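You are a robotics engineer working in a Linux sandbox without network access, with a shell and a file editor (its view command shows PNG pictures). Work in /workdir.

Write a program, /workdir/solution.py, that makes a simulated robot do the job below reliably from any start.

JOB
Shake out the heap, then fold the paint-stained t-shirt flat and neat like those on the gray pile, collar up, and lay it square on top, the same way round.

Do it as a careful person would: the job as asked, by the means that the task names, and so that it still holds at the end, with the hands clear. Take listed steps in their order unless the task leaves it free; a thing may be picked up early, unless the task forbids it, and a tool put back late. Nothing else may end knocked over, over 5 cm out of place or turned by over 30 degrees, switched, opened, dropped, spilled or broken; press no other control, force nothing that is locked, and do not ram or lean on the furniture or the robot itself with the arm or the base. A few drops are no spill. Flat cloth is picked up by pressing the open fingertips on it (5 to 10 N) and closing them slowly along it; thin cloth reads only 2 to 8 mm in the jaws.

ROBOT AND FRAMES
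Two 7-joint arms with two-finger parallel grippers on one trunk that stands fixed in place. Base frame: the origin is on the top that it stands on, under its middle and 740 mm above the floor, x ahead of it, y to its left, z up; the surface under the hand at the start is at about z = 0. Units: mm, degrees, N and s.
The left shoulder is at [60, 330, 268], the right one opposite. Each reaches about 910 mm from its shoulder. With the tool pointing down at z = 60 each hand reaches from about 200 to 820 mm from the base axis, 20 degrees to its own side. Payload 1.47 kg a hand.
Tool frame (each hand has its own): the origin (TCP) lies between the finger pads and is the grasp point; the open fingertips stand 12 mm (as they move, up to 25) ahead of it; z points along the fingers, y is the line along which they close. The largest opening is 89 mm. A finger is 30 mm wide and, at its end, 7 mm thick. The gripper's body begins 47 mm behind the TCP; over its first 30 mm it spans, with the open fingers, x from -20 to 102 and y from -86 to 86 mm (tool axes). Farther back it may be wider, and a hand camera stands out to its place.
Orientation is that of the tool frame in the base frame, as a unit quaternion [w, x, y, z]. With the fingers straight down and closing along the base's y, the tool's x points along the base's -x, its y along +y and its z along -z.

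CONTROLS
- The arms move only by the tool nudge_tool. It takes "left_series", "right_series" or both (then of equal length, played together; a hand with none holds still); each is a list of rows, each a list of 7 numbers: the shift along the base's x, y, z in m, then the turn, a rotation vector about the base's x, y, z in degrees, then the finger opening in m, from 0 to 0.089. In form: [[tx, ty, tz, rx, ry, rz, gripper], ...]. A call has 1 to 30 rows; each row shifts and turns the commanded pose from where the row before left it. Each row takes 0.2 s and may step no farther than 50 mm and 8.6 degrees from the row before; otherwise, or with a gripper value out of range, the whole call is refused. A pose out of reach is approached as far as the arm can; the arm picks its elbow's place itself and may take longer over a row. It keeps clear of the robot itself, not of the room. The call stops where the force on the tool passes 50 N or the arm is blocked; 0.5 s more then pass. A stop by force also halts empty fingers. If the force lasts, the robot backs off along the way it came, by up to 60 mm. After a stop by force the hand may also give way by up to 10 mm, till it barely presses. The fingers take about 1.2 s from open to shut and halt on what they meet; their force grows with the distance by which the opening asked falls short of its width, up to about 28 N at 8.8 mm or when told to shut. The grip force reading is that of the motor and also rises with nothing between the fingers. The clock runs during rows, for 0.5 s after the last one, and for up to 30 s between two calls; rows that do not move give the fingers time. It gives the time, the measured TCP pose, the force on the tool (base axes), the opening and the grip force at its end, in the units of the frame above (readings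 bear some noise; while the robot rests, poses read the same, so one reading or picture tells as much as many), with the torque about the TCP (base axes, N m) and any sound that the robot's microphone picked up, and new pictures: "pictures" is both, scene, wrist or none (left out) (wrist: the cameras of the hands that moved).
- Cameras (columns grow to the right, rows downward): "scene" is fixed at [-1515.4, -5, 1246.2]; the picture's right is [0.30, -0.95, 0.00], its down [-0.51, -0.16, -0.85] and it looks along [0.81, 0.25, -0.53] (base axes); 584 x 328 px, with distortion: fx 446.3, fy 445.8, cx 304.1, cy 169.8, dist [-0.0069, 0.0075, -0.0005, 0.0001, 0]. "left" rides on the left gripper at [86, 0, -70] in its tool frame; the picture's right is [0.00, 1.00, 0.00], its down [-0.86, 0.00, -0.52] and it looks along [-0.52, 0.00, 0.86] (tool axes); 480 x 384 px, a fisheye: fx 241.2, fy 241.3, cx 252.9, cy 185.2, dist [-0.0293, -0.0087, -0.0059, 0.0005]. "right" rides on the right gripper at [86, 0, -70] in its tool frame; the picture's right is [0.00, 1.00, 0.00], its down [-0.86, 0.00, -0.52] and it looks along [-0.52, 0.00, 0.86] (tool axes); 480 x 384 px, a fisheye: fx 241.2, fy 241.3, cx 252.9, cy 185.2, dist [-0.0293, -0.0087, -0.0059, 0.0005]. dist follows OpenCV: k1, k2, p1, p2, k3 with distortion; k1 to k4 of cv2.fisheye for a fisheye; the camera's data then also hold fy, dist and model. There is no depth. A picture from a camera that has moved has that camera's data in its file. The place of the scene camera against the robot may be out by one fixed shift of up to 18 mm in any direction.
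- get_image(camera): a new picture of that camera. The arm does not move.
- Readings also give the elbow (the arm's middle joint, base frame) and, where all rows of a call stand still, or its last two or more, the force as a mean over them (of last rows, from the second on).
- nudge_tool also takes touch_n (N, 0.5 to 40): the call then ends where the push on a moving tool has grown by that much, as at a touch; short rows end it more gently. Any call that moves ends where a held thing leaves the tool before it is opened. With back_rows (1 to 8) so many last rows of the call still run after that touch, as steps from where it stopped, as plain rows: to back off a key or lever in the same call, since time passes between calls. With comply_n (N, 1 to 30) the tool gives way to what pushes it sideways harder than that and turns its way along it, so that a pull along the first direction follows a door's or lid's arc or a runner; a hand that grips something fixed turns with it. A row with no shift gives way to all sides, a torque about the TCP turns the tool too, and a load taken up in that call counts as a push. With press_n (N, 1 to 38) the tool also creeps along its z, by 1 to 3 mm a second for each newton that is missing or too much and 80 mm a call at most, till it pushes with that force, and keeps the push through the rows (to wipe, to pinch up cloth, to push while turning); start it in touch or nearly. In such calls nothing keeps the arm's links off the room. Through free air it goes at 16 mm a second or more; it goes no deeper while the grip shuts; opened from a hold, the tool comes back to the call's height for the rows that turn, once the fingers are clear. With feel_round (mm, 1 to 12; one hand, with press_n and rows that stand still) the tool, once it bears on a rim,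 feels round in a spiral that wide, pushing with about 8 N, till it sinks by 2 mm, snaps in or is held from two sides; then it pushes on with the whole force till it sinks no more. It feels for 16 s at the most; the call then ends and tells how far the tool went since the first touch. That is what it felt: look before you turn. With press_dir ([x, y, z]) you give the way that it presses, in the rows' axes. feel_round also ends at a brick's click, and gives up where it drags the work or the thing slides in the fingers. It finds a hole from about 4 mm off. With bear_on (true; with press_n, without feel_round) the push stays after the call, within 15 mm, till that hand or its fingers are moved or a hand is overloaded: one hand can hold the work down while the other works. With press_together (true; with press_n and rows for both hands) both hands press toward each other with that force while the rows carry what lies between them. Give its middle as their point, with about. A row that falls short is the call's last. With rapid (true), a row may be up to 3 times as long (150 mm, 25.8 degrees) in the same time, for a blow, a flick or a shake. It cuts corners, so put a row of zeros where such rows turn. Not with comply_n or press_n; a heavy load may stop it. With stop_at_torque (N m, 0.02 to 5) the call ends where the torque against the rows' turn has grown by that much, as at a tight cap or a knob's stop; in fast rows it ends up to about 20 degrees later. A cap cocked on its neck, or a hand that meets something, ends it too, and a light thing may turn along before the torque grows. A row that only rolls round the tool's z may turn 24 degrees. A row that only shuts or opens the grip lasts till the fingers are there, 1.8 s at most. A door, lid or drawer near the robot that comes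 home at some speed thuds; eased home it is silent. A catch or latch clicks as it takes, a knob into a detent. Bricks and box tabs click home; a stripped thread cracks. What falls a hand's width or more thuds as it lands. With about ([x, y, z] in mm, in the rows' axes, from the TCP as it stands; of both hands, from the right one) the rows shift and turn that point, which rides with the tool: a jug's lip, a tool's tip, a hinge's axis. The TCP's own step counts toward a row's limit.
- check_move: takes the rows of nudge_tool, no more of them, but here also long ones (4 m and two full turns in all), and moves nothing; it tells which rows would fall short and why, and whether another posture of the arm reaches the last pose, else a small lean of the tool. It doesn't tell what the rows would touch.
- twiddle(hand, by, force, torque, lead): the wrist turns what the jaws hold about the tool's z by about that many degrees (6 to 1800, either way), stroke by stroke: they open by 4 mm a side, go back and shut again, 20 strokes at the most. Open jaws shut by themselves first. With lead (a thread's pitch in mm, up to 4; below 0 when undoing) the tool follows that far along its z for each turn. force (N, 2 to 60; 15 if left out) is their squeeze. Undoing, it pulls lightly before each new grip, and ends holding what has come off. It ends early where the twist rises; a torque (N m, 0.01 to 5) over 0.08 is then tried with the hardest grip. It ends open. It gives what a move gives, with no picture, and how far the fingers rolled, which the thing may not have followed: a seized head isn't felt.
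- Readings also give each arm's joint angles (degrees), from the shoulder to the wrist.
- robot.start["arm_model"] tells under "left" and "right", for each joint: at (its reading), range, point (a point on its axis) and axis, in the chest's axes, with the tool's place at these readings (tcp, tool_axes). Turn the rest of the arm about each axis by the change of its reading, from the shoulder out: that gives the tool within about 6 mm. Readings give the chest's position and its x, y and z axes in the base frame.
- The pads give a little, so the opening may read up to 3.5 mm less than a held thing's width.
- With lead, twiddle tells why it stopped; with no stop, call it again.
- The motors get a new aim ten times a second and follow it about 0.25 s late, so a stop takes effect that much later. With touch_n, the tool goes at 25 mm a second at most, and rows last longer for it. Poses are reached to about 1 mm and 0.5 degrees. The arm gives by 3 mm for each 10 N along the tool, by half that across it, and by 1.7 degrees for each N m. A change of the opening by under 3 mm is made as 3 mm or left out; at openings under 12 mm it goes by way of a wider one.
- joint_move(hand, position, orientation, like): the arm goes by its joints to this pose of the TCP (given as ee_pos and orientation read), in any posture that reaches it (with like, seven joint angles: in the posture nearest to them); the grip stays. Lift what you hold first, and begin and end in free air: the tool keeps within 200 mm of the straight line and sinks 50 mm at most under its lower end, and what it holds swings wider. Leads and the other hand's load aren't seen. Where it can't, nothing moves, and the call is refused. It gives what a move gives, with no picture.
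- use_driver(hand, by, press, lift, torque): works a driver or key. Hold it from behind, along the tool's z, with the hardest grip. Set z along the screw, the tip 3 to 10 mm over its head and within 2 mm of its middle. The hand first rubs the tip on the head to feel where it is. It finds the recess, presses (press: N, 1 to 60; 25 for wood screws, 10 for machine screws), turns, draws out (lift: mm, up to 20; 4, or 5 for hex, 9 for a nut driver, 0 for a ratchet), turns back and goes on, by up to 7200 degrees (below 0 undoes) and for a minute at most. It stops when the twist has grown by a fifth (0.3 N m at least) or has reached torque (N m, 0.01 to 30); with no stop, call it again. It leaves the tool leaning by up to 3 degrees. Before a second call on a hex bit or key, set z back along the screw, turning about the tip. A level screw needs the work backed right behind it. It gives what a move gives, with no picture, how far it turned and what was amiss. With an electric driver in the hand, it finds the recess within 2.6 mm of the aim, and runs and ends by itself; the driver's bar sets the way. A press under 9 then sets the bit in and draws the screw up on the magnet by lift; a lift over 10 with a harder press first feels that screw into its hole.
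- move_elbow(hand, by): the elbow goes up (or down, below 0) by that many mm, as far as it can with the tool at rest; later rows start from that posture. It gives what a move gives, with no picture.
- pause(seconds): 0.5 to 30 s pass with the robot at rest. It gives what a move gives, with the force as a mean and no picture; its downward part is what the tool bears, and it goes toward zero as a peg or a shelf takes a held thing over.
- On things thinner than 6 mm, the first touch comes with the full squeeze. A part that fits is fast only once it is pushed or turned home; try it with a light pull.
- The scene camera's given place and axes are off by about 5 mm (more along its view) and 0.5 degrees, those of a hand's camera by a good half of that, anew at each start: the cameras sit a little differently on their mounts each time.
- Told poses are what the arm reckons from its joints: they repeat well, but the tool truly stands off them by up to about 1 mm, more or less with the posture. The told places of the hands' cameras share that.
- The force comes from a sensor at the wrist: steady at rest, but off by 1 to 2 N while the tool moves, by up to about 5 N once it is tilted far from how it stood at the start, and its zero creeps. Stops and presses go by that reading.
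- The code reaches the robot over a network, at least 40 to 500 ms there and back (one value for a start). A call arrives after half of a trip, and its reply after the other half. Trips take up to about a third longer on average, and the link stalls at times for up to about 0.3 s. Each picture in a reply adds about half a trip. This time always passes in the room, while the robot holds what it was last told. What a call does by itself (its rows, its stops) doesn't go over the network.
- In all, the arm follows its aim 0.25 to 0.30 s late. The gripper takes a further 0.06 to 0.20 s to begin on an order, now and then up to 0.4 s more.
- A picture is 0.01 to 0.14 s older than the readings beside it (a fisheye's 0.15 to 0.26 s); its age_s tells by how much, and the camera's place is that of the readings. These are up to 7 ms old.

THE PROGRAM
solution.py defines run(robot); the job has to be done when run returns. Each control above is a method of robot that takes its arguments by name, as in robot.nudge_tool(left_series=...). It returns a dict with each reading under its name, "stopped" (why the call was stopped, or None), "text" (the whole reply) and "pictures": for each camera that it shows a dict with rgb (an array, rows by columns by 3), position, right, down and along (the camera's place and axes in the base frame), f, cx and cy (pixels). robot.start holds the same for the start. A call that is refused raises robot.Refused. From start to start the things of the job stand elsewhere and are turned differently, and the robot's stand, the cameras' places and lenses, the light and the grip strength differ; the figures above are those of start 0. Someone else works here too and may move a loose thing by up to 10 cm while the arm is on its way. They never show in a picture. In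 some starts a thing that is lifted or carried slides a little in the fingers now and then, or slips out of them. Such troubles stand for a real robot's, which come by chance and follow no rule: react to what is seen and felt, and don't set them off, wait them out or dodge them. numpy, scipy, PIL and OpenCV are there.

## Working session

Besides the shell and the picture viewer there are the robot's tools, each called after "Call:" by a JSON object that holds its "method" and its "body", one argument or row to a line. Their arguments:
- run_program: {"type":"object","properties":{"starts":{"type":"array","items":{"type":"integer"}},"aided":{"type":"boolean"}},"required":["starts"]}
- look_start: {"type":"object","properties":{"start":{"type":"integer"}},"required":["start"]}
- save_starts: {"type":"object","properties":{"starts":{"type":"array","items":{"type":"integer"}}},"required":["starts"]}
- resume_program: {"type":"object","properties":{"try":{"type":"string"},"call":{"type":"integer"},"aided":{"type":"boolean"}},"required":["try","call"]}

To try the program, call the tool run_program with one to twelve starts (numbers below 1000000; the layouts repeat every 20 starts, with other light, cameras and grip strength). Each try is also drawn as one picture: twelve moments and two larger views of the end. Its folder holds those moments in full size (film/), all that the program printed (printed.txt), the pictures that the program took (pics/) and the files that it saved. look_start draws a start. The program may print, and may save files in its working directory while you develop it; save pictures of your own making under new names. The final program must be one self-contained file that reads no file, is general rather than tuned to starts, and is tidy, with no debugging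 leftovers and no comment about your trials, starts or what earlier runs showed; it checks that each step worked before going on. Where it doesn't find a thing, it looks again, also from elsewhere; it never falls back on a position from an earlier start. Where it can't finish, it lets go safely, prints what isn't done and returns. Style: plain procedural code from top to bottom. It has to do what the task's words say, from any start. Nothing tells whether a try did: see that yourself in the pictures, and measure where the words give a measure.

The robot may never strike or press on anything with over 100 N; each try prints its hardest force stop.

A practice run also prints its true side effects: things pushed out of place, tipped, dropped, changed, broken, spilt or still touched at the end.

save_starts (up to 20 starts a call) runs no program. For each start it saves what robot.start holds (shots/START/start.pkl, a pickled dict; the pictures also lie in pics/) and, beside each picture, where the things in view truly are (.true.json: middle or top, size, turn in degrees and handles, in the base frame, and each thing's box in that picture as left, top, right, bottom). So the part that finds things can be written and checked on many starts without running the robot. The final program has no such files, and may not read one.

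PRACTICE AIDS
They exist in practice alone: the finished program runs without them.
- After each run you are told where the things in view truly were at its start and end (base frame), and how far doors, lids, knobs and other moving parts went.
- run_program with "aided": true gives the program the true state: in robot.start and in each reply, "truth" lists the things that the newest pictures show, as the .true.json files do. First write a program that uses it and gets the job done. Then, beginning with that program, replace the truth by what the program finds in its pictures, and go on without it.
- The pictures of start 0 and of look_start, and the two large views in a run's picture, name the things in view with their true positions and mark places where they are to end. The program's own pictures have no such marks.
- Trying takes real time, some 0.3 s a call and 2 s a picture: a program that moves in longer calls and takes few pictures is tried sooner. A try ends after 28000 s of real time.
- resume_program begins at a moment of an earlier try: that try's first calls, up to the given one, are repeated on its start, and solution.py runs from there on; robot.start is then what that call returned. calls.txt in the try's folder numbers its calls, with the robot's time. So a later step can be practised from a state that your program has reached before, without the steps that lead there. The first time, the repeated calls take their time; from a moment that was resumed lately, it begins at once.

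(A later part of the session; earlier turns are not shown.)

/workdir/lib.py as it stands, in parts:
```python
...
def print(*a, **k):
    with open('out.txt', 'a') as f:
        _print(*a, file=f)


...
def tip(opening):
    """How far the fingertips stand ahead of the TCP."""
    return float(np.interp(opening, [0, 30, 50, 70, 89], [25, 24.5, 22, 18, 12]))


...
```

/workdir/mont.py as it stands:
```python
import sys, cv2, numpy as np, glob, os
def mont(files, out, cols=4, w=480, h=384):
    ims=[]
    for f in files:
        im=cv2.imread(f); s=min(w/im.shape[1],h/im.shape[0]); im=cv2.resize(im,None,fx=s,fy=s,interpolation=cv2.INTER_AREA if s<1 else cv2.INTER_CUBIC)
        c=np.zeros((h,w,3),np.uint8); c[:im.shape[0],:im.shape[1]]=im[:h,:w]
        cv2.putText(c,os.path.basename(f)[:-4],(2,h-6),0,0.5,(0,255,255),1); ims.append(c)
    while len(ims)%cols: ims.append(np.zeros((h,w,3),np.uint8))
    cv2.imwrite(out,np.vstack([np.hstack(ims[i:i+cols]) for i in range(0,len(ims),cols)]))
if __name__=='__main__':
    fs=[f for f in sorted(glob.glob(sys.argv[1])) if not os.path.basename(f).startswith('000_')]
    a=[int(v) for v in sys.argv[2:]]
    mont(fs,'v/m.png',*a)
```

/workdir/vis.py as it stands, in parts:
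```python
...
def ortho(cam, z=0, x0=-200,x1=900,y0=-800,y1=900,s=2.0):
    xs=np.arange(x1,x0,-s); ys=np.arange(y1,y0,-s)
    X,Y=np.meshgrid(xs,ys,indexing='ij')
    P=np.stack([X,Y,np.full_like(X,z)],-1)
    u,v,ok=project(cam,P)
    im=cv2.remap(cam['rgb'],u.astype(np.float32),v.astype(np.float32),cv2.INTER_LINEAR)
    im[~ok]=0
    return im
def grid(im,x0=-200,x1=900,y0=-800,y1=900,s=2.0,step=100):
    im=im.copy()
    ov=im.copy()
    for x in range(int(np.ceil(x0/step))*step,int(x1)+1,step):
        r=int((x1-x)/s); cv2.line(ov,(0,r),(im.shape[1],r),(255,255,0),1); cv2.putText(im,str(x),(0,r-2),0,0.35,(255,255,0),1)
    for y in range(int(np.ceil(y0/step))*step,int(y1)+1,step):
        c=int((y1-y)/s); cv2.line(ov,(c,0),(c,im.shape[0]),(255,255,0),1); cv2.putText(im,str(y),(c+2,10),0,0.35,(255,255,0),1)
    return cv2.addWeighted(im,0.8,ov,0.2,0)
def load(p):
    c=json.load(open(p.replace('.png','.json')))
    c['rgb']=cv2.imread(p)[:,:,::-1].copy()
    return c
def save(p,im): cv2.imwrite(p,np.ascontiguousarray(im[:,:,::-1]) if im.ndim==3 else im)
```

```bash
cd /workdir; for s in 0 11 2; do echo == $s; cut -c1-230 runs/010_start$s/out.txt | sed 's/elb=\[[^]]*\]//g'; done
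```

```text
== 0
   truth [[167, -87, 2], [223, 41, 1], [291, -59, 2], [146, -16, 1]] neck [267, 177, 2] open 0.13 top 131.0
   truth [[167, -87, 2], [223, 41, 1], [291, -59, 2], [146, -16, 1]] neck [267, 177, 2] open 0.13 top 131.0
   truth [[167, -87, 2], [223, 41, 1], [291, -59, 2], [146, -16, 1]] neck [267, 177, 2] open 0.13 top 131.0
pile [437. 489. 297. 369.  81.]
   swivel 3 [ 1. 17. 32. 49.] [564. 563. 559. 553.] err 0.0
rim #5 t=12.0 wall=181 | l [320, 21, 149] w=7.2 ff=25 F=[0.0, -0.1, -1.2]  | r [500, -350, 620] w=88.8 ff=0 F=[0.2, 0.2, 0.0] 
up #6 t=15.3 wall=276 | l [440, 59, 839] w=7.2 ff=25 F=[1.6, 1.7, -1.2]  | r [500, -350, 620] w=88.8 ff=0 F=[0.3, 0.5, 0.4] 
shaken #7 t=18.9 wall=361 | l [441, 59, 839] w=7.2 ff=25 F=[1.4, 1.8, -1.3]  | r [500, -350, 620] w=88.8 ff=0 F=[0.0, 0.5, 0.8] 
laid #8 t=25.1 wall=471 | l [420, -52, 448] w=60.4 ff=0 F=[0.3, 0.5, 0.0]  | r [500, -350, 620] w=88.8 ff=0 F=[0.1, 0.2, 0.6] 
   truth [[470, -271, 2], [474, -275, 31], [498, -323, 1], [398, -3, 1]] neck [488, -208, 5] open 0.18 top 117.0
E1 #10 t=33.7 wall=543 | l [400, 349, 478] w=60.4 ff=0 F=[0.5, 0.1, 0.2]  | r [403, 7, 150] w=6.5 ff=20 F=[0.1, -0.3, -0.3] 
up #11 t=36.3 wall=577 | l [400, 349, 478] w=60.4 ff=0 F=[0.5, 0.2, -0.1]  | r [452, -62, 840] w=6.5 ff=20 F=[1.0, 0.0, -0.5] 
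shaken #12 t=40.2 wall=611 | l [400, 349, 478] w=60.4 ff=0 F=[0.1, 0.2, -0.2]  | r [450, -61, 840] w=6.5 ff=21 F=[0.4, 0.0, -1.1] 
laid #13 t=43.7 wall=645 | l [400, 150, 499] w=60.4 ff=0 F=[0.2, 0.3, -0.2]  | r [470, -341, 370] w=6.5 ff=19 F=[0.4, -0.2, 0.0] 
   truth [[365, -362, 5], [462, -117, 2], [493, -142, 3], [477, -332, 336]] neck [518, -305, 52] open 0.15 top 381.0
E2 #15 t=51.0 wall=725 | l [469, -136, 149] w=4.3 ff=28 F=[-0.2, -0.3, -0.5]  | r [470, -341, 370] w=6.5 ff=20 F=[0.2, 0.0, 0.0] 
both #16 t=53.6 wall=824 | l [620, 281, 619] w=4.3 ff=28 F=[1.5, -3.5, -0.5]  | r [621, -367, 621] w=6.8 ff=21 F=[0.3, 4.5, 0.3] 
shaken #17 t=56.2 wall=881 | l [621, 282, 619] w=4.0 ff=28 F=[0.6, -3.3, -0.6]  | r [621, -367, 621] w=6.8 ff=21 F=[0.4, 4.8, 0.3] 
laid #18 t=59.4 wall=941 | l [301, 283, 220] w=4.0 ff=28 F=[0.3, -3.8, -1.6]  | r [293, -340, 72] w=6.5 ff=21 F=[0.2, 3.7, 0.8] 
   truth [[259, 140, 2], [292, 285, 188], [319, 285, 198], [304, -255, 27]] neck [403, 63, 11] open 0.26 top 219.0
C #21 t=69.7 wall=1041 | l [300, 284, 219] w=4.0 ff=28 F=[0.3, -0.2, -0.1]  | r [415, 128, 150] w=4.0 ff=28 F=[-0.3, -0.2, 0.4] 
   OFF left [ -7. -25.   4.] None []
   OFF right [-1. 23. -0.] None []
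side #22 t=72.7 wall=1085 | l [653, 85, 624] w=1.6 ff=28 F=[2.5, -24.6, 5.6]  | r [659, -297, 730] w=4.8 ff=28 F=[-1.0, 25.7, -6.8] 
shaken #23 t=75.5 wall=1110 | l [652, 85, 624] w=1.6 ff=28 F=[2.4, -25.1, 6.5]  | r [659, -296, 730] w=5.2 ff=29 F=[-0.9, 26.3, -6.7] 
   truth [[734, -151, 2], [724, -26, 144], [670, 52, 649], [703, -327, 275]] neck [686, -301, 655] open 0.11 top 741.0
   swivel 4 [ -4. -16. -29.  31.  83.] [563. 562. 561. 558. 551.] err 4.0
   OFF left [210.  25.  66.] stopped in row 12 (right hand): the held thing left the tool; the commanded pose is now the measured one ['stopped in row 12 (right hand): the held thing left the tool; the commanded pose is now the me
   OFF right [231.  -0.  95.] stopped in row 12 (right hand): the held thing left the tool; the commanded pose is now the measured one ['stopped in row 12 (right hand): the held thing left the tool; the commanded pose is now the m
dragged #26 t=80.5 wall=1172 | l [540, 135, 196] w=1.2 ff=28 F=[1.6, 0.4, -1.2]  | r [501, -320, 305] w=0.0 ff=23 F=[0.2, 0.1, 0.5] 
   truth [[658, 276, -561], [661, 263, -322], [572, 132, 186], [698, 211, -460]] neck [733, 71, -135] open 0.11 top 206.0
   truth [[656, 251, -567], [653, 248, -327], [572, 132, 186], [692, 187, -466]] neck [719, 57, -140] open 0.1 top 206.0
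over #29 t=84.2 wall=1207 | l [290, 110, 45] w=1.2 ff=28 F=[0.0, -0.2, -0.7]  | r [389, -320, 50] w=0.0 ff=23 F=[0.4, 0.2, 0.1] 
free #30 t=87.7 wall=1243 | l [430, 151, 520] w=59.5 ff=0 F=[0.5, -0.3, 0.3]  | r [430, -301, 520] w=59.5 ff=0 F=[0.0, 0.0, 0.1] 
   truth [[594, 122, -738], [666, 209, -737], [1018, 56, -732], [660, 29, -737]] neck [814, -6, -738] open 0.28 top -655.0
   truth [[594, 122, -738], [666, 209, -737], [1018, 56, -732], [660, 29, -737]] neck [814, -6, -738] open 0.28 top -655.0
   truth [[594, 122, -738], [666, 209, -737], [1018, 56, -732], [660, 29, -737]] neck [814, -6, -738] open 0.28 top -655.0
== 11
   truth [[371, 24, 2], [232, 33, 1], [303, 131, 2], [311, -20, 1]] neck [89, 29, 2] open 0.13 top 131.0
   truth [[371, 24, 2], [232, 33, 1], [303, 131, 2], [311, -20, 1]] neck [89, 29, 2] open 0.13 top 131.0
   truth [[371, 24, 2], [232, 33, 1], [303, 131, 2], [311, -20, 1]] neck [89, 29, 2] open 0.13 top 131.0
pile [431. 503. 292. 365.  80.]
   swivel 3 [-10.   8.  24.  40.] [565. 564. 561. 557.] err 0.0
rim #5 t=14.3 wall=149 | l [352, 33, 150] w=4.8 ff=28 F=[-0.2, -0.4, -0.5]  | r [500, -350, 620] w=88.8 ff=0 F=[0.0, 0.1, 0.3] 
up #6 t=17.9 wall=244 | l [441, 60, 839] w=4.8 ff=28 F=[0.0, -0.3, -0.8]  | r [500, -350, 620] w=88.8 ff=0 F=[0.0, 0.2, 0.3] 
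shaken #7 t=21.8 wall=316 | l [441, 60, 839] w=4.8 ff=27 F=[0.1, -0.3, -1.1]  | r [500, -350, 620] w=88.8 ff=0 F=[0.0, 0.0, 0.3] 
laid #8 t=27.4 wall=431 | l [420, -51, 449] w=60.0 ff=0 F=[-0.2, 0.1, -0.5]  | r [500, -350, 620] w=88.8 ff=0 F=[-0.2, -0.2, 0.1] 
   truth [[456, -327, 76], [470, -127, 26], [425, 7, 2], [466, -387, 19]] neck [481, -161, 24] open 0.17 top 116.0
E1 #10 t=36.1 wall=501 | l [400, 350, 479] w=60.0 ff=0 F=[0.0, -0.2, 0.1]  | r [422, 18, 150] w=5.1 ff=28 F=[-0.2, -0.2, -0.3] 
up #11 t=39.1 wall=551 | l [400, 350, 479] w=60.0 ff=0 F=[0.0, -0.1, 0.2]  | r [451, -61, 840] w=5.1 ff=28 F=[0.0, 0.0, -1.2] 
shaken #12 t=42.5 wall=583 | l [400, 350, 479] w=60.0 ff=0 F=[-0.1, -0.1, 0.0]  | r [450, -60, 839] w=5.1 ff=28 F=[0.0, 0.1, -1.0] 
laid #13 t=46.1 wall=617 | l [401, 150, 499] w=60.0 ff=0 F=[0.0, 0.1, 0.1]  | r [470, -341, 370] w=5.1 ff=28 F=[0.0, -0.1, -0.1] 
   truth [[519, -164, 2], [550, -225, 31], [473, -341, 346], [457, -93, 1]] neck [376, -354, 6] open 0.17 top 375.0
E2 #15 t=54.5 wall=694 | l [468, -74, 148] w=4.8 ff=28 F=[0.4, -0.2, -0.4]  | r [470, -341, 370] w=5.1 ff=28 F=[-0.1, -0.1, 0.0] 
both #16 t=57.2 wall=734 | l [621, 285, 619] w=4.8 ff=28 F=[-0.1, -3.0, -0.4]  | r [622, -368, 621] w=5.1 ff=27 F=[0.1, 2.5, -0.1] 
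shaken #17 t=60.1 wall=820 | l [620, 284, 619] w=4.8 ff=28 F=[-0.1, -3.1, -0.2]  | r [622, -370, 619] w=5.6 ff=28 F=[-0.1, 2.8, -0.2] 
laid #18 t=63.5 wall=888 | l [301, 285, 218] w=4.8 ff=27 F=[0.1, -1.6, -0.6]  | r [290, -340, 69] w=5.1 ff=28 F=[-0.1, 1.5, 0.6] 
   truth [[656, 190, 2], [601, -231, 2], [283, -300, 19], [320, 292, 192]] neck [217, 51, 2] open 0.59 top 224.0
   OFF right [-45. -71.  73.] None []
C #21 t=70.2 wall=966 | l [301, 285, 218] w=4.8 ff=28 F=[0.2, -0.2, -0.1]  | r [598, 125, 223] w=59.5 ff=0 F=[-0.1, 0.0, 0.3] 
side #22 t=74.7 wall=1006 | l [660, 109, 620] w=4.8 ff=28 F=[-0.1, -0.4, -0.6]  | r [660, -320, 731] w=0.0 ff=23 F=[0.0, -0.3, 0.1] 
shaken #23 t=77.9 wall=1035 | l [660, 110, 619] w=4.8 ff=28 F=[0.2, 0.0, -0.7]  | r [660, -320, 731] w=0.0 ff=23 F=[-0.2, -0.1, 0.3] 
   truth [[713, 19, 148], [691, 44, -50], [701, 102, -45], [690, 118, 619]] neck [738, 131, 274] open 0.07 top 639.0
   swivel 4 [  -2.  -13.  -27. -133.   76.] [563. 562. 562. 559. 554.] err 3.0
dragged #26 t=85.1 wall=1107 | l [331, 110, 130] w=4.8 ff=28 F=[1.6, 0.1, -0.6]  | r [270, -320, 210] w=0.0 ff=23 F=[-0.2, -0.2, 0.2] 
   truth [[695, -27, -123], [679, 75, -383], [708, 115, -307], [353, 117, 108]] neck [700, 142, 19] open 0.16 top 138.0
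   truth [[695, -28, -123], [671, 75, -382], [704, 114, -307], [353, 117, 108]] neck [700, 142, 19] open 0.16 top 138.0
over #29 t=89.4 wall=1160 | l [290, 110, 45] w=4.5 ff=28 F=[0.2, 0.1, 0.1]  | r [390, -320, 50] w=0.0 ff=23 F=[-0.1, -0.2, 0.3] 
   swivel 1 [-128.   88.] [550. 539.] err 2.0
free #31 t=94.2 wall=1221 | l [430, 151, 519] w=60.0 ff=0 F=[0.2, 0.3, -0.1]  | r [430, -300, 520] w=59.5 ff=0 F=[-0.2, -0.2, 0.0] 
   truth [[667, -26, -738], [571, 75, -738], [599, 142, -739], [1059, 178, -739]] neck [785, 120, -735] open 0.27 top -672.0
   truth [[667, -26, -738], [571, 75, -738], [599, 142, -739], [1059, 178, -739]] neck [785, 120, -735] open 0.27 top -672.0
   truth [[667, -26, -738], [571, 75, -738], [599, 142, -739], [1059, 178, -739]] neck [785, 120, -735] open 0.27 top -672.0
== 2
   truth [[118, 126, 2], [232, 47, 1], [121, 0, 2], [191, 134, 1]] neck [357, -23, 2] open 0.13 top 131.0
   truth [[118, 126, 2], [232, 47, 1], [121, 0, 2], [191, 134, 1]] neck [357, -23, 2] open 0.13 top 131.0
   truth [[118, 126, 2], [232, 47, 1], [121, 0, 2], [191, 134, 1]] neck [357, -23, 2] open 0.13 top 131.0
pile [427. 335. 360. 291.   8.]
   swivel 2 [16. 32. 48.] [563. 560. 554.] err 8.0
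rim #5 t=12.1 wall=142 | l [337, -11, 149] w=7.9 ff=24 F=[0.2, 0.5, -0.3]  | r [500, -350, 620] w=88.9 ff=0 F=[0.4, -0.5, -0.4] 
up #6 t=14.9 wall=242 | l [441, 60, 840] w=7.9 ff=24 F=[0.1, -0.1, -0.8]  | r [500, -351, 620] w=88.9 ff=0 F=[0.4, -0.4, -0.3] 
shaken #7 t=18.0 wall=320 | l [440, 60, 840] w=7.9 ff=25 F=[0.0, 0.1, -0.7]  | r [500, -351, 620] w=88.9 ff=0 F=[0.4, -0.2, -0.2] 
laid #8 t=24.4 wall=456 | l [421, -51, 448] w=60.1 ff=0 F=[0.1, -0.1, 0.2]  | r [500, -351, 620] w=88.9 ff=0 F=[0.2, -0.1, -0.2] 
   truth [[363, -61, 2], [459, -115, 1], [473, -203, 46], [399, -117, 35]] neck [485, -363, 2] open 0.15 top 96.0
E1 #10 t=33.0 wall=538 | l [400, 350, 479] w=60.1 ff=0 F=[0.4, -0.1, 0.0]  | r [368, -89, 150] w=4.8 ff=17 F=[0.5, -0.5, -0.7] 
up #11 t=35.8 wall=576 | l [400, 350, 479] w=60.1 ff=0 F=[0.0, -0.2, -0.2]  | r [450, -60, 840] w=4.8 ff=17 F=[0.7, -0.5, -1.6] 
shaken #12 t=39.2 wall=603 | l [400, 350, 479] w=60.1 ff=0 F=[0.0, -0.4, 0.0]  | r [450, -60, 840] w=4.8 ff=17 F=[0.4, -0.7, -1.6] 
laid #13 t=42.8 wall=634 | l [401, 152, 500] w=60.1 ff=0 F=[0.1, -0.1, 0.0]  | r [470, -341, 370] w=4.8 ff=16 F=[0.4, -0.3, -0.8] 
   truth [[500, -340, 356], [417, -362, 1], [476, -104, 1], [549, -251, 15]] neck [455, -137, 3] open 0.2 top 360.0
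E2 #15 t=50.2 wall=699 | l [481, -24, 149] w=6.4 ff=21 F=[0.3, -0.3, -0.4]  | r [470, -341, 370] w=4.8 ff=17 F=[0.4, -0.5, -0.8] 
both #16 t=53.6 wall=781 | l [620, 285, 619] w=6.4 ff=21 F=[0.2, -1.2, -1.0]  | r [619, -371, 620] w=4.8 ff=17 F=[0.7, 1.2, -0.7] 
shaken #17 t=57.2 wall=860 | l [619, 285, 619] w=6.4 ff=20 F=[0.4, -1.2, -0.9]  | r [620, -371, 620] w=4.8 ff=17 F=[0.8, 1.0, -0.9] 
laid #18 t=60.6 wall=919 | l [300, 284, 219] w=5.9 ff=21 F=[0.2, -0.8, -0.8]  | r [290, -340, 70] w=4.8 ff=17 F=[0.7, 0.4, 0.0] 
   truth [[315, -319, 16], [439, -94, 14], [316, 286, 137], [572, -43, 6]] neck [412, 276, 77] open 0.36 top 239.0
C #21 t=71.8 wall=1033 | l [300, 284, 219] w=5.9 ff=20 F=[0.2, -0.4, -0.6]  | r [550, -37, 150] w=4.0 ff=28 F=[0.1, -0.6, -0.3] 
side #22 t=74.8 wall=1068 | l [660, 110, 619] w=5.9 ff=20 F=[0.3, -0.3, -0.8]  | r [660, -321, 731] w=4.0 ff=28 F=[0.6, -0.1, -1.1] 
shaken #23 t=77.7 wall=1097 | l [660, 110, 619] w=5.9 ff=20 F=[0.4, -0.4, -0.8]  | r [660, -320, 731] w=4.0 ff=28 F=[1.2, -0.3, -1.3] 
   truth [[696, -370, 168], [727, 73, 125], [726, 123, 573], [681, -322, 738]] neck [746, -26, 577] open 0.15 top 745.0
   swivel 4 [  3.  -7. -20. -28.  50.] [563. 563. 562. 561. 557.] err 4.0
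dragged #26 t=84.9 wall=1182 | l [330, 110, 129] w=5.9 ff=20 F=[0.0, -0.5, -0.3]  | r [270, -320, 210] w=4.0 ff=29 F=[0.7, 0.1, -0.1] 
   truth [[699, -423, -15], [728, 24, -123], [390, 124, 49], [287, -321, 196]] neck [399, -31, 60] open 0.55 top 210.0
   truth [[699, -423, -15], [724, 23, -124], [390, 124, 49], [287, -321, 196]] neck [399, -31, 60] open 0.55 top 210.0
   swivel 1 [-17. 131.] [378. 348.] err 2.0
over #30 t=90.2 wall=1241 | l [289, 110, 45] w=5.9 ff=20 F=[0.1, 0.0, 0.4]  | r [390, -320, 50] w=4.0 ff=28 F=[0.0, 0.0, 0.1] 
free #31 t=94.4 wall=1270 | l [430, 149, 519] w=60.5 ff=0 F=[0.4, -0.1, -0.1]  | r [430, -300, 520] w=59.6 ff=0 F=[0.7, -0.1, -0.4] 
   truth [[700, -413, -11], [723, 23, -91], [347, 108, 1], [401, -321, 23]] neck [364, -27, 15] open 0.59 top 56.0
   truth [[700, -413, -11], [723, 23, -91], [347, 108, 1], [401, -321, 23]] neck [364, -27, 15] open 0.59 top 56.0
   truth [[700, -413, -11], [723, 23, -91], [347, 108, 1], [401, -321, 23]] neck [364, -27, 15] open 0.59 top 56.0
```

```bash
cd /workdir; for s in 5 10; do echo == $s; cut -c1-230 runs/010_start$s/out.txt | sed 's/elb=\[[^]]*\]//g' | tail -n +11; done; python - <<'EOF'
from mont import mont
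import glob
fs=[]
for s in (0,11,2,5,10): fs+=sorted(glob.glob('runs/010_start%d/d*tip[34].png'%s))
for s in (2,5,10): fs+=sorted(glob.glob('runs/010_start%d/d*flat.png'%s))
print(fs)
mont(fs,'v/m.png',2,650,320)
EOF
```

```text
== 5
E1 #10 t=36.7 wall=556 | l [400, 350, 479] w=60.5 ff=0 F=[0.3, -0.1, 0.6]  | r [403, -47, 150] w=5.2 ff=28 F=[-0.3, -0.3, -0.7] 
up #11 t=39.5 wall=595 | l [401, 350, 480] w=60.5 ff=0 F=[0.4, 0.0, 0.6]  | r [450, -60, 840] w=4.9 ff=28 F=[-1.1, -0.4, -1.4] 
shaken #12 t=42.7 wall=622 | l [401, 350, 480] w=60.5 ff=0 F=[0.2, -0.4, 0.6]  | r [450, -60, 840] w=4.9 ff=28 F=[-1.3, -0.2, -0.8] 
laid #13 t=45.3 wall=648 | l [400, 148, 500] w=60.5 ff=0 F=[-0.3, -0.3, 0.1]  | r [471, -340, 370] w=4.9 ff=28 F=[-0.6, 0.2, -0.7] 
   truth [[469, -332, 328], [474, -306, 50], [542, -101, 3], [373, -290, 1]] neck [393, -127, 4] open 0.18 top 375.0
E2 #15 t=52.2 wall=719 | l [451, -111, 148] w=3.5 ff=28 F=[0.1, -0.2, -1.4]  | r [471, -340, 369] w=4.9 ff=28 F=[-0.5, 0.1, -0.6] 
both #16 t=54.8 wall=798 | l [621, 284, 621] w=3.5 ff=28 F=[0.6, -3.7, 0.7]  | r [622, -368, 621] w=4.9 ff=27 F=[-1.2, 2.5, -0.5] 
shaken #17 t=57.4 wall=848 | l [620, 284, 621] w=3.5 ff=27 F=[0.7, -4.0, -0.2]  | r [621, -368, 621] w=4.9 ff=28 F=[-1.2, 2.6, -0.9] 
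laid #18 t=60.6 wall=904 | l [301, 285, 220] w=3.5 ff=28 F=[0.2, -1.8, -0.4]  | r [291, -340, 70] w=4.9 ff=28 F=[0.3, 1.9, 0.4] 
   truth [[272, -288, 25], [484, -207, 3], [412, 311, 1], [433, 40, 1]] neck [315, 298, 120] open 0.35 top 211.0
   swivel 2 [  1. -25. 105.] [558. 549. 535.] err 3.0
C #22 t=71.2 wall=1010 | l [301, 285, 220] w=3.5 ff=28 F=[0.4, -0.5, -0.3]  | r [478, -184, 150] w=5.6 ff=21 F=[-0.4, 0.6, -0.5] 
sleeves #23 t=73.8 wall=1036 | l [621, 220, 660] w=3.5 ff=28 F=[0.3, -1.9, -0.4]  | r [621, -370, 660] w=5.2 ff=20 F=[-1.4, 1.2, -0.9] 
shaken #24 t=76.4 wall=1064 | l [620, 220, 660] w=3.5 ff=27 F=[0.7, -2.4, -0.4]  | r [621, -370, 660] w=5.2 ff=20 F=[-1.3, 1.1, -0.5] 
   truth [[597, -274, 211], [641, -370, 644], [723, 98, 463], [651, 204, 255]] neck [676, 232, 601] open 0.14 top 682.0
laid #26 t=79.5 wall=1094 | l [270, 190, 110] w=3.5 ff=27 F=[-0.6, -0.4, -0.4]  | r [282, -370, 220] w=5.2 ff=20 F=[0.0, 0.7, -0.8] 
   truth [[575, -336, 2], [283, -370, 194], [385, 65, 8], [572, 182, 10]] neck [250, 196, 32] open 0.55 top 213.0
hem #29 t=98.0 wall=1244 | l [586, -311, 150] w=3.5 ff=8 F=[0.7, -0.4, 0.2]  | r [282, -370, 220] w=5.2 ff=20 F=[0.0, 0.7, -0.7] 
side #30 t=100.6 wall=1270 | l [660, 108, 622] w=3.8 ff=8 F=[0.9, -5.0, 0.9]  | r [661, -315, 731] w=5.2 ff=20 F=[-1.7, 3.4, -2.1] 
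shaken #31 t=104.3 wall=1296 | l [660, 108, 622] w=3.8 ff=8 F=[1.0, -4.9, 1.2]  | r [661, -317, 731] w=5.6 ff=21 F=[-1.9, 3.0, -1.7] 
   truth [[682, 108, 597], [686, -317, 718], [651, -263, 208], [687, 24, 63]] neck [734, -276, 63] open 0.11 top 737.0
   swivel 1 [-127.   59.] [560. 556.] err 12.0
dragged #34 t=109.5 wall=1338 | l [333, 108, 132] w=3.5 ff=8 F=[0.3, -2.9, 0.3]  | r [274, -318, 211] w=5.6 ff=21 F=[0.8, 3.6, -1.1] 
   truth [[332, 108, 99], [275, -318, 184], [677, -259, 7], [706, 48, -112]] neck [687, -260, -128] open 0.5 top 202.0
   truth [[332, 108, 99], [274, -319, 183], [677, -259, 7], [712, 44, -111]] neck [686, -262, -128] open 0.5 top 201.0
   swivel 1 [-24. 129.] [382. 351.] err 1.0
over #38 t=113.0 wall=1366 | l [291, 109, 45] w=3.5 ff=7 F=[0.8, -1.8, -0.4]  | r [392, -319, 50] w=5.6 ff=20 F=[-0.8, 2.4, 0.0] 
free #39 t=116.2 wall=1383 | l [430, 150, 520] w=59.5 ff=0 F=[0.5, -0.4, 0.6]  | r [431, -300, 521] w=60.5 ff=0 F=[-0.1, 0.2, -0.1] 
   truth [[274, 107, 6], [371, -309, 14], [650, -241, 7], [718, 64, -61]] neck [691, -234, -101] open 0.53 top 46.0
   truth [[274, 107, 6], [371, -309, 14], [650, -241, 7], [718, 64, -61]] neck [691, -234, -101] open 0.53 top 46.0
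   truth [[274, 107, 6], [371, -309, 14], [650, -241, 7], [718, 64, -61]] neck [691, -234, -101] open 0.53 top 46.0
== 10
E1 #10 t=35.3 wall=563 | l [400, 350, 478] w=59.8 ff=0 F=[-0.2, 0.1, 0.0]  | r [416, -79, 150] w=5.2 ff=24 F=[0.1, -0.1, -0.4] 
up #11 t=38.0 wall=597 | l [400, 350, 478] w=59.8 ff=0 F=[0.0, 0.2, 0.0]  | r [450, -61, 841] w=5.2 ff=24 F=[0.0, 0.9, -1.5] 
shaken #12 t=41.2 wall=622 | l [400, 350, 478] w=59.8 ff=0 F=[-0.1, -0.2, 0.1]  | r [450, -60, 840] w=5.2 ff=24 F=[0.0, 1.1, -1.7] 
laid #13 t=44.7 wall=654 | l [399, 150, 500] w=59.8 ff=0 F=[-0.1, -0.1, 0.2]  | r [470, -340, 370] w=4.9 ff=24 F=[-0.4, 0.0, 0.0] 
   truth [[502, -340, 364], [485, -288, 50], [384, -136, 1], [484, -202, 33]] neck [525, -162, 2] open 0.2 top 375.0
E2 #15 t=50.8 wall=725 | l [451, -111, 150] w=4.9 ff=14 F=[-0.2, 0.0, -0.1]  | r [470, -340, 370] w=4.9 ff=24 F=[-0.6, 0.3, -0.3] 
both #16 t=53.8 wall=847 | l [620, 286, 620] w=4.9 ff=15 F=[-0.2, -1.2, -0.5]  | r [620, -370, 620] w=5.2 ff=24 F=[-0.4, 1.9, -0.1] 
shaken #17 t=56.6 wall=897 | l [620, 286, 620] w=4.9 ff=14 F=[0.0, -1.0, -0.5]  | r [620, -370, 620] w=4.9 ff=24 F=[-0.4, 1.7, -0.3] 
laid #18 t=60.6 wall=958 | l [300, 285, 220] w=4.9 ff=15 F=[-0.5, -0.7, -0.5]  | r [290, -341, 70] w=4.9 ff=24 F=[-0.1, 0.5, -0.1] 
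   truth [[286, -356, 24], [414, -139, 3], [297, 311, 129], [576, -102, 3]] neck [441, 251, 22] open 0.41 top 229.0
C #21 t=70.9 wall=1053 | l [300, 285, 220] w=4.5 ff=15 F=[-0.1, -0.2, -0.4]  | r [557, -90, 150] w=3.5 ff=24 F=[-0.1, 0.4, -0.1] 
sleeves #22 t=73.3 wall=1080 | l [620, 214, 660] w=5.6 ff=16 F=[0.0, -5.2, -1.0]  | r [621, -369, 662] w=3.5 ff=24 F=[-0.5, 5.5, 0.2] 
shaken #23 t=75.9 wall=1102 | l [620, 215, 660] w=5.6 ff=17 F=[-0.2, -5.1, -1.0]  | r [621, -368, 662] w=3.5 ff=24 F=[-0.1, 5.8, 0.1] 
   truth [[619, -274, 122], [648, 178, 129], [680, 225, 590], [641, -369, 659]] neck [700, -10, 618] open 0.14 top 682.0
laid #25 t=79.1 wall=1142 | l [272, 188, 112] w=4.9 ff=15 F=[-0.2, -1.5, 0.7]  | r [282, -370, 221] w=3.5 ff=24 F=[0.1, 2.6, -0.9] 
   truth [[625, -288, 2], [616, 169, 7], [253, 189, 1], [292, -371, 203]] neck [302, -101, 6] open 0.59 top 217.0
hem #28 t=93.4 wall=1263 | l [629, -250, 149] w=6.3 ff=10 F=[0.0, -0.1, -0.3]  | r [281, -370, 220] w=3.5 ff=24 F=[-0.2, 0.4, -0.4] 
side #29 t=96.2 wall=1291 | l [660, 110, 619] w=6.3 ff=11 F=[0.0, -0.7, -0.4]  | r [662, -321, 731] w=3.5 ff=24 F=[0.0, 1.5, -0.3] 
shaken #30 t=99.0 wall=1312 | l [660, 110, 620] w=6.3 ff=10 F=[-0.1, -0.6, -0.3]  | r [661, -320, 731] w=3.5 ff=24 F=[-0.4, 1.3, -0.3] 
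   truth [[698, 108, 605], [647, 182, 202], [720, -314, 57], [682, -321, 731]] neck [638, -278, 393] open 0.11 top 741.0
   swivel 4 [   0.  -10.  -25. -131.   66.] [562. 562. 562. 560. 555.] err 3.0
dragged #33 t=104.9 wall=1357 | l [330, 110, 130] w=6.3 ff=10 F=[-0.4, -0.5, -0.2]  | r [270, -320, 210] w=3.5 ff=24 F=[-0.4, 0.6, -0.2] 
   truth [[346, 107, 92], [597, 209, 8], [703, -261, -134], [281, -321, 191]] neck [482, -298, 2] open 0.63 top 206.0
   truth [[346, 107, 92], [597, 209, 8], [696, -262, -134], [281, -321, 191]] neck [482, -298, 2] open 0.62 top 206.0
   swivel 1 [ 16. 134.] [373. 344.] err 2.0
over #37 t=108.6 wall=1386 | l [291, 110, 45] w=6.3 ff=10 F=[-0.2, -0.2, 0.2]  | r [390, -320, 50] w=3.5 ff=24 F=[0.0, 0.4, 0.0] 
free #38 t=112.0 wall=1403 | l [430, 150, 520] w=60.5 ff=0 F=[-0.4, 0.1, 0.0]  | r [430, -301, 521] w=59.1 ff=0 F=[-0.6, 0.3, 0.7] 
   truth [[286, 102, 9], [544, 220, 8], [698, -241, -114], [394, -315, 26]] neck [474, -295, 2] open 0.66 top 59.0
   truth [[286, 102, 9], [544, 220, 8], [698, -241, -114], [394, -315, 26]] neck [474, -295, 2] open 0.66 top 59.0
   truth [[286, 102, 9], [544, 220, 8], [698, -241, -114], [394, -315, 26]] neck [474, -295, 2] open 0.66 top 59.0
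['runs/010_start0/d020_tip3.png', 'runs/010_start11/d020_tip3.png', 'runs/010_start2/d020_tip3.png', 'runs/010_start5/d020_tip3.png', 'runs/010_start5/d028_tip4.png', 'runs/010_start10/d020_tip3.png', 'runs/010_start10/d027_tip4.png', 'runs/010_start2/d034_flat.png', 'runs/010_start5/d042_flat.png', 'runs/010_start10/d041_flat.png']
```

View /workdir/v/m.png

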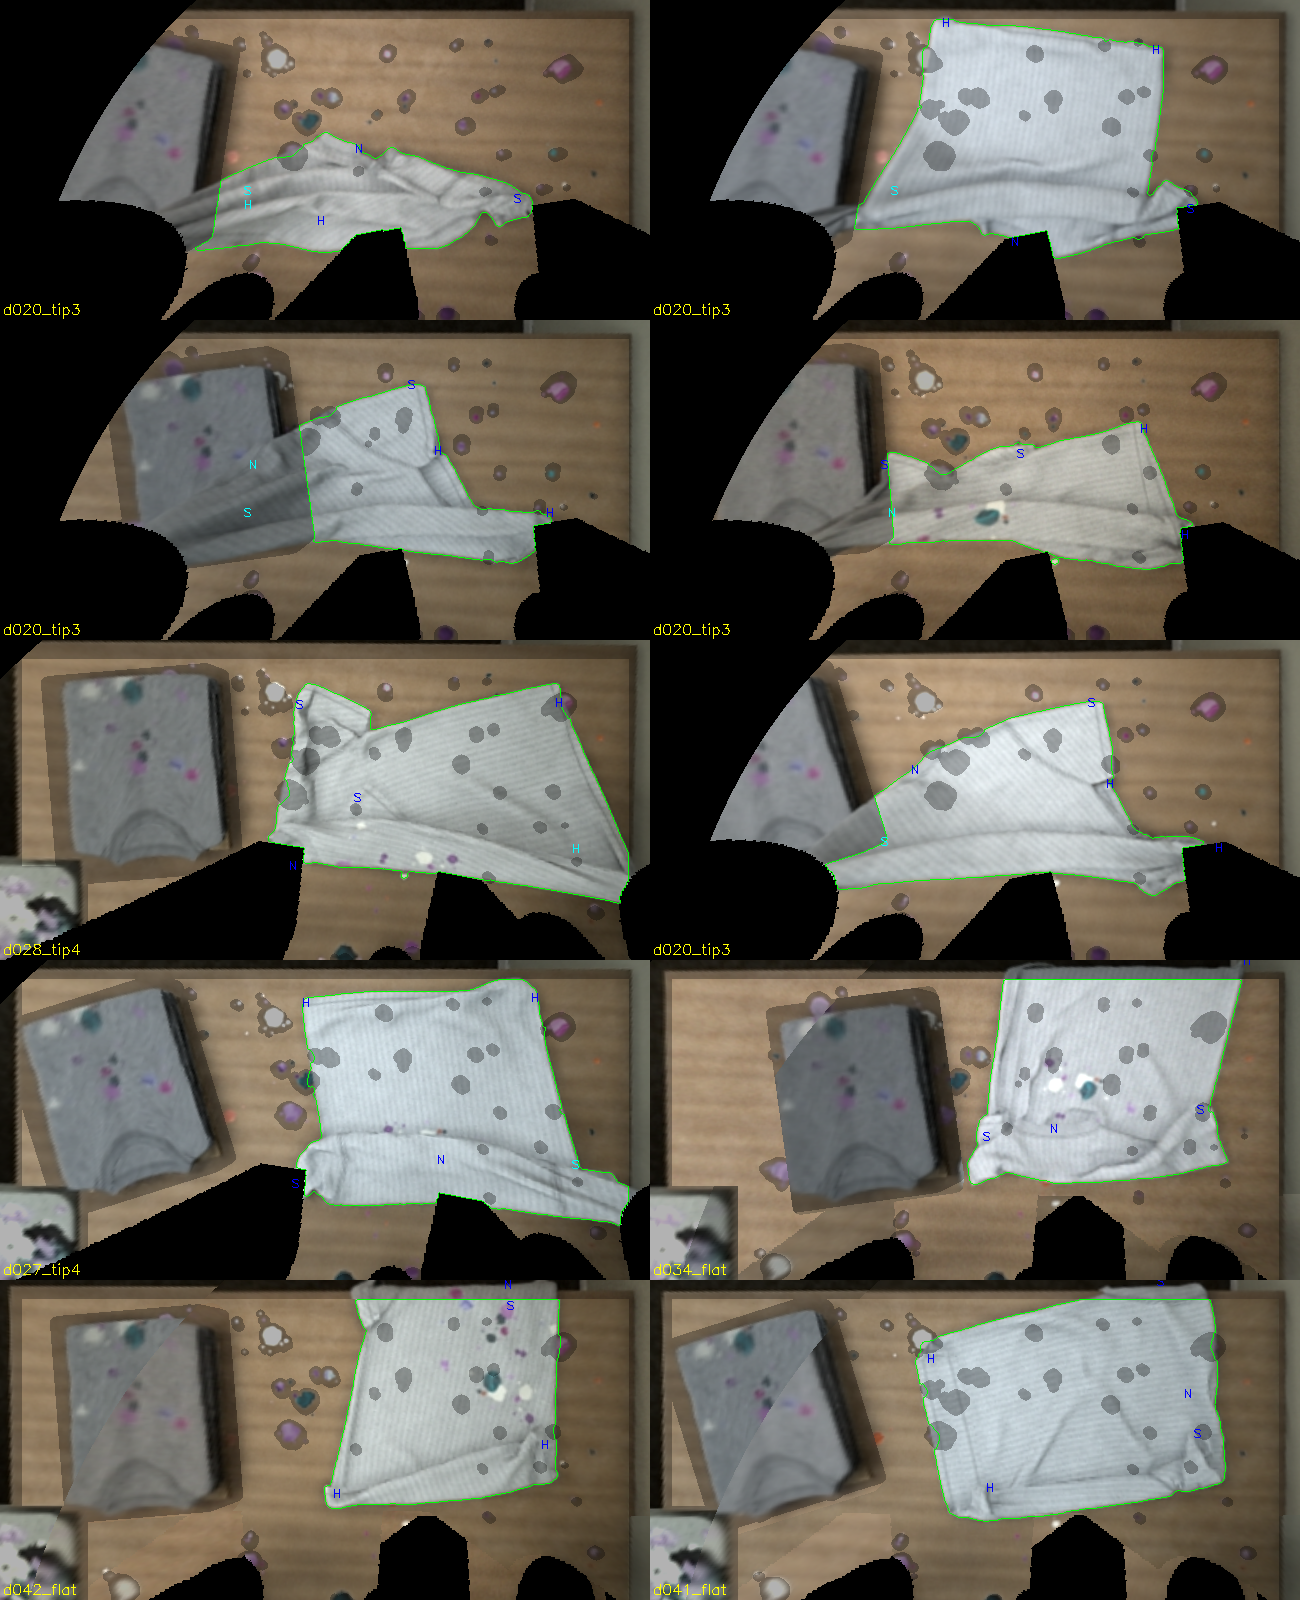

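```bash
cd /workdir; ls runs/010_start10/pics runs/010_start11/pics runs/010_start5/pics runs/010_start2/pics | tr '\n' ' '; cat runs/010_start10/calls.txt | tr '\n' ';'; python - <<'EOF'
import vis, numpy as np, cv2, glob
def o(p,z=3):
    c=vis.load(p); kw=dict(x0=150,x1=750,y0=-450,y1=350,s=1.0)
    im=vis.ortho(c,z,**kw); im=np.clip((im.astype(float)-40)*1.7,0,255).astype(np.uint8)
    return vis.grid(im,step=50,**kw)
g=lambda s,k,h:sorted(glob.glob('runs/010_start%d/pics/*_%s.png'%(s,h)))[k]
ims=[o(g(10,-1,'right')),o(g(5,-3,'left')),o(g(11,-3,'right')),o(g(10,-4,'right'))]
vis.save('v/m.png',np.vstack([np.hstack(ims[:2]),np.hstack(ims[2:])]))
EOF
```

```text
runs/010_start10/pics: 000_left.json 000_left.png 000_right.json 000_right.png 000_scene.json 000_scene.png 002_left.json 002_left.png 003_right.json 003_right.png 013_left.json 013_left.png 020_left.json 020_left.png 029_right.json 029_right.png 034_scene.json 034_scene.png 038_left.json 038_left.png 044_scene.json 044_scene.png 048_left.json 048_left.png 049_right.json 049_right.png 054_scene.json 054_scene.png 055_left.json 055_left.png 056_right.json 056_right.png  runs/010_start11/pics: 000_left.json 000_left.png 000_right.json 000_right.png 000_scene.json 000_scene.png 002_left.json 002_left.png 003_right.json 003_right.png 013_left.json 013_left.png 020_left.json 020_left.png 029_right.json 029_right.png 034_scene.json 034_scene.png 038_left.json 038_left.png 039_right.json 039_right.png 044_scene.json 044_scene.png 045_left.json 045_left.png 046_right.json 046_right.png  runs/010_start2/pics: 000_left.json 000_left.png 000_right.json 000_right.png 000_scene.json 000_scene.png 002_left.json 002_left.png 003_right.json 003_right.png 013_left.json 013_left.png 020_left.json 020_left.png 029_right.json 029_right.png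 035_scene.json 035_scene.png 039_left.json 039_left.png 040_right.json 040_right.png 045_scene.json 045_scene.png 046_left.json 046_left.png 047_right.json 047_right.png  runs/010_start5/pics: 000_left.json 000_left.png 000_right.json 000_right.png 000_scene.json 000_scene.png 002_left.json 002_left.png 003_right.json 003_right.png 013_left.json 013_left.png 020_left.json 020_left.png 029_right.json 029_right.png 036_scene.json 036_scene.png 040_left.json 040_left.png 046_scene.json 046_scene.png 049_left.json 049_left.png 050_right.json 050_right.png 055_scene.json 055_scene.png 056_left.json 056_left.png 057_right.json 057_right.png 1 3.2 s nudge_tool;2 3.3 s get_image;3 3.4 s get_image;4 5.3 s joint_move;5 11.7 s nudge_tool;6 14.4 s nudge_tool;7 17.2 s nudge_tool;8 22.8 s nudge_tool;9 22.8 s get_image;10 35.3 s nudge_tool;11 38.0 s nudge_tool;12 41.2 s nudge_tool;13 44.7 s nudge_tool;14 44.8 s get_image;15 50.8 s nudge_tool;16 53.8 s nudge_tool;17 56.6 s nudge_tool;18 60.6 s nudge_tool;19 64.0 s nudge_tool;20 64.1 s get_image;21 70.9 s nudge_tool;22 73.3 s nudge_tool;23 75.9 s nudge_tool;24 76.0 s get_image;25 79.1 s nudge_tool;26 82.3 s nudge_tool;27 82.4 s get_image;28 93.4 s nudge_tool;29 96.2 s nudge_tool;30 99.0 s nudge_tool;31 99.1 s get_image;32 101.0 s joint_move;33 104.9 s nudge_tool;34 105.0 s get_image;35 105.1 s get_image;36 106.3 s move_elbow;37 108.6 s nudge_tool;38 112.0 s nudge_tool;39 112.0 s get_image;40 112.2 s get_image;41 112.3 s get_image;
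```

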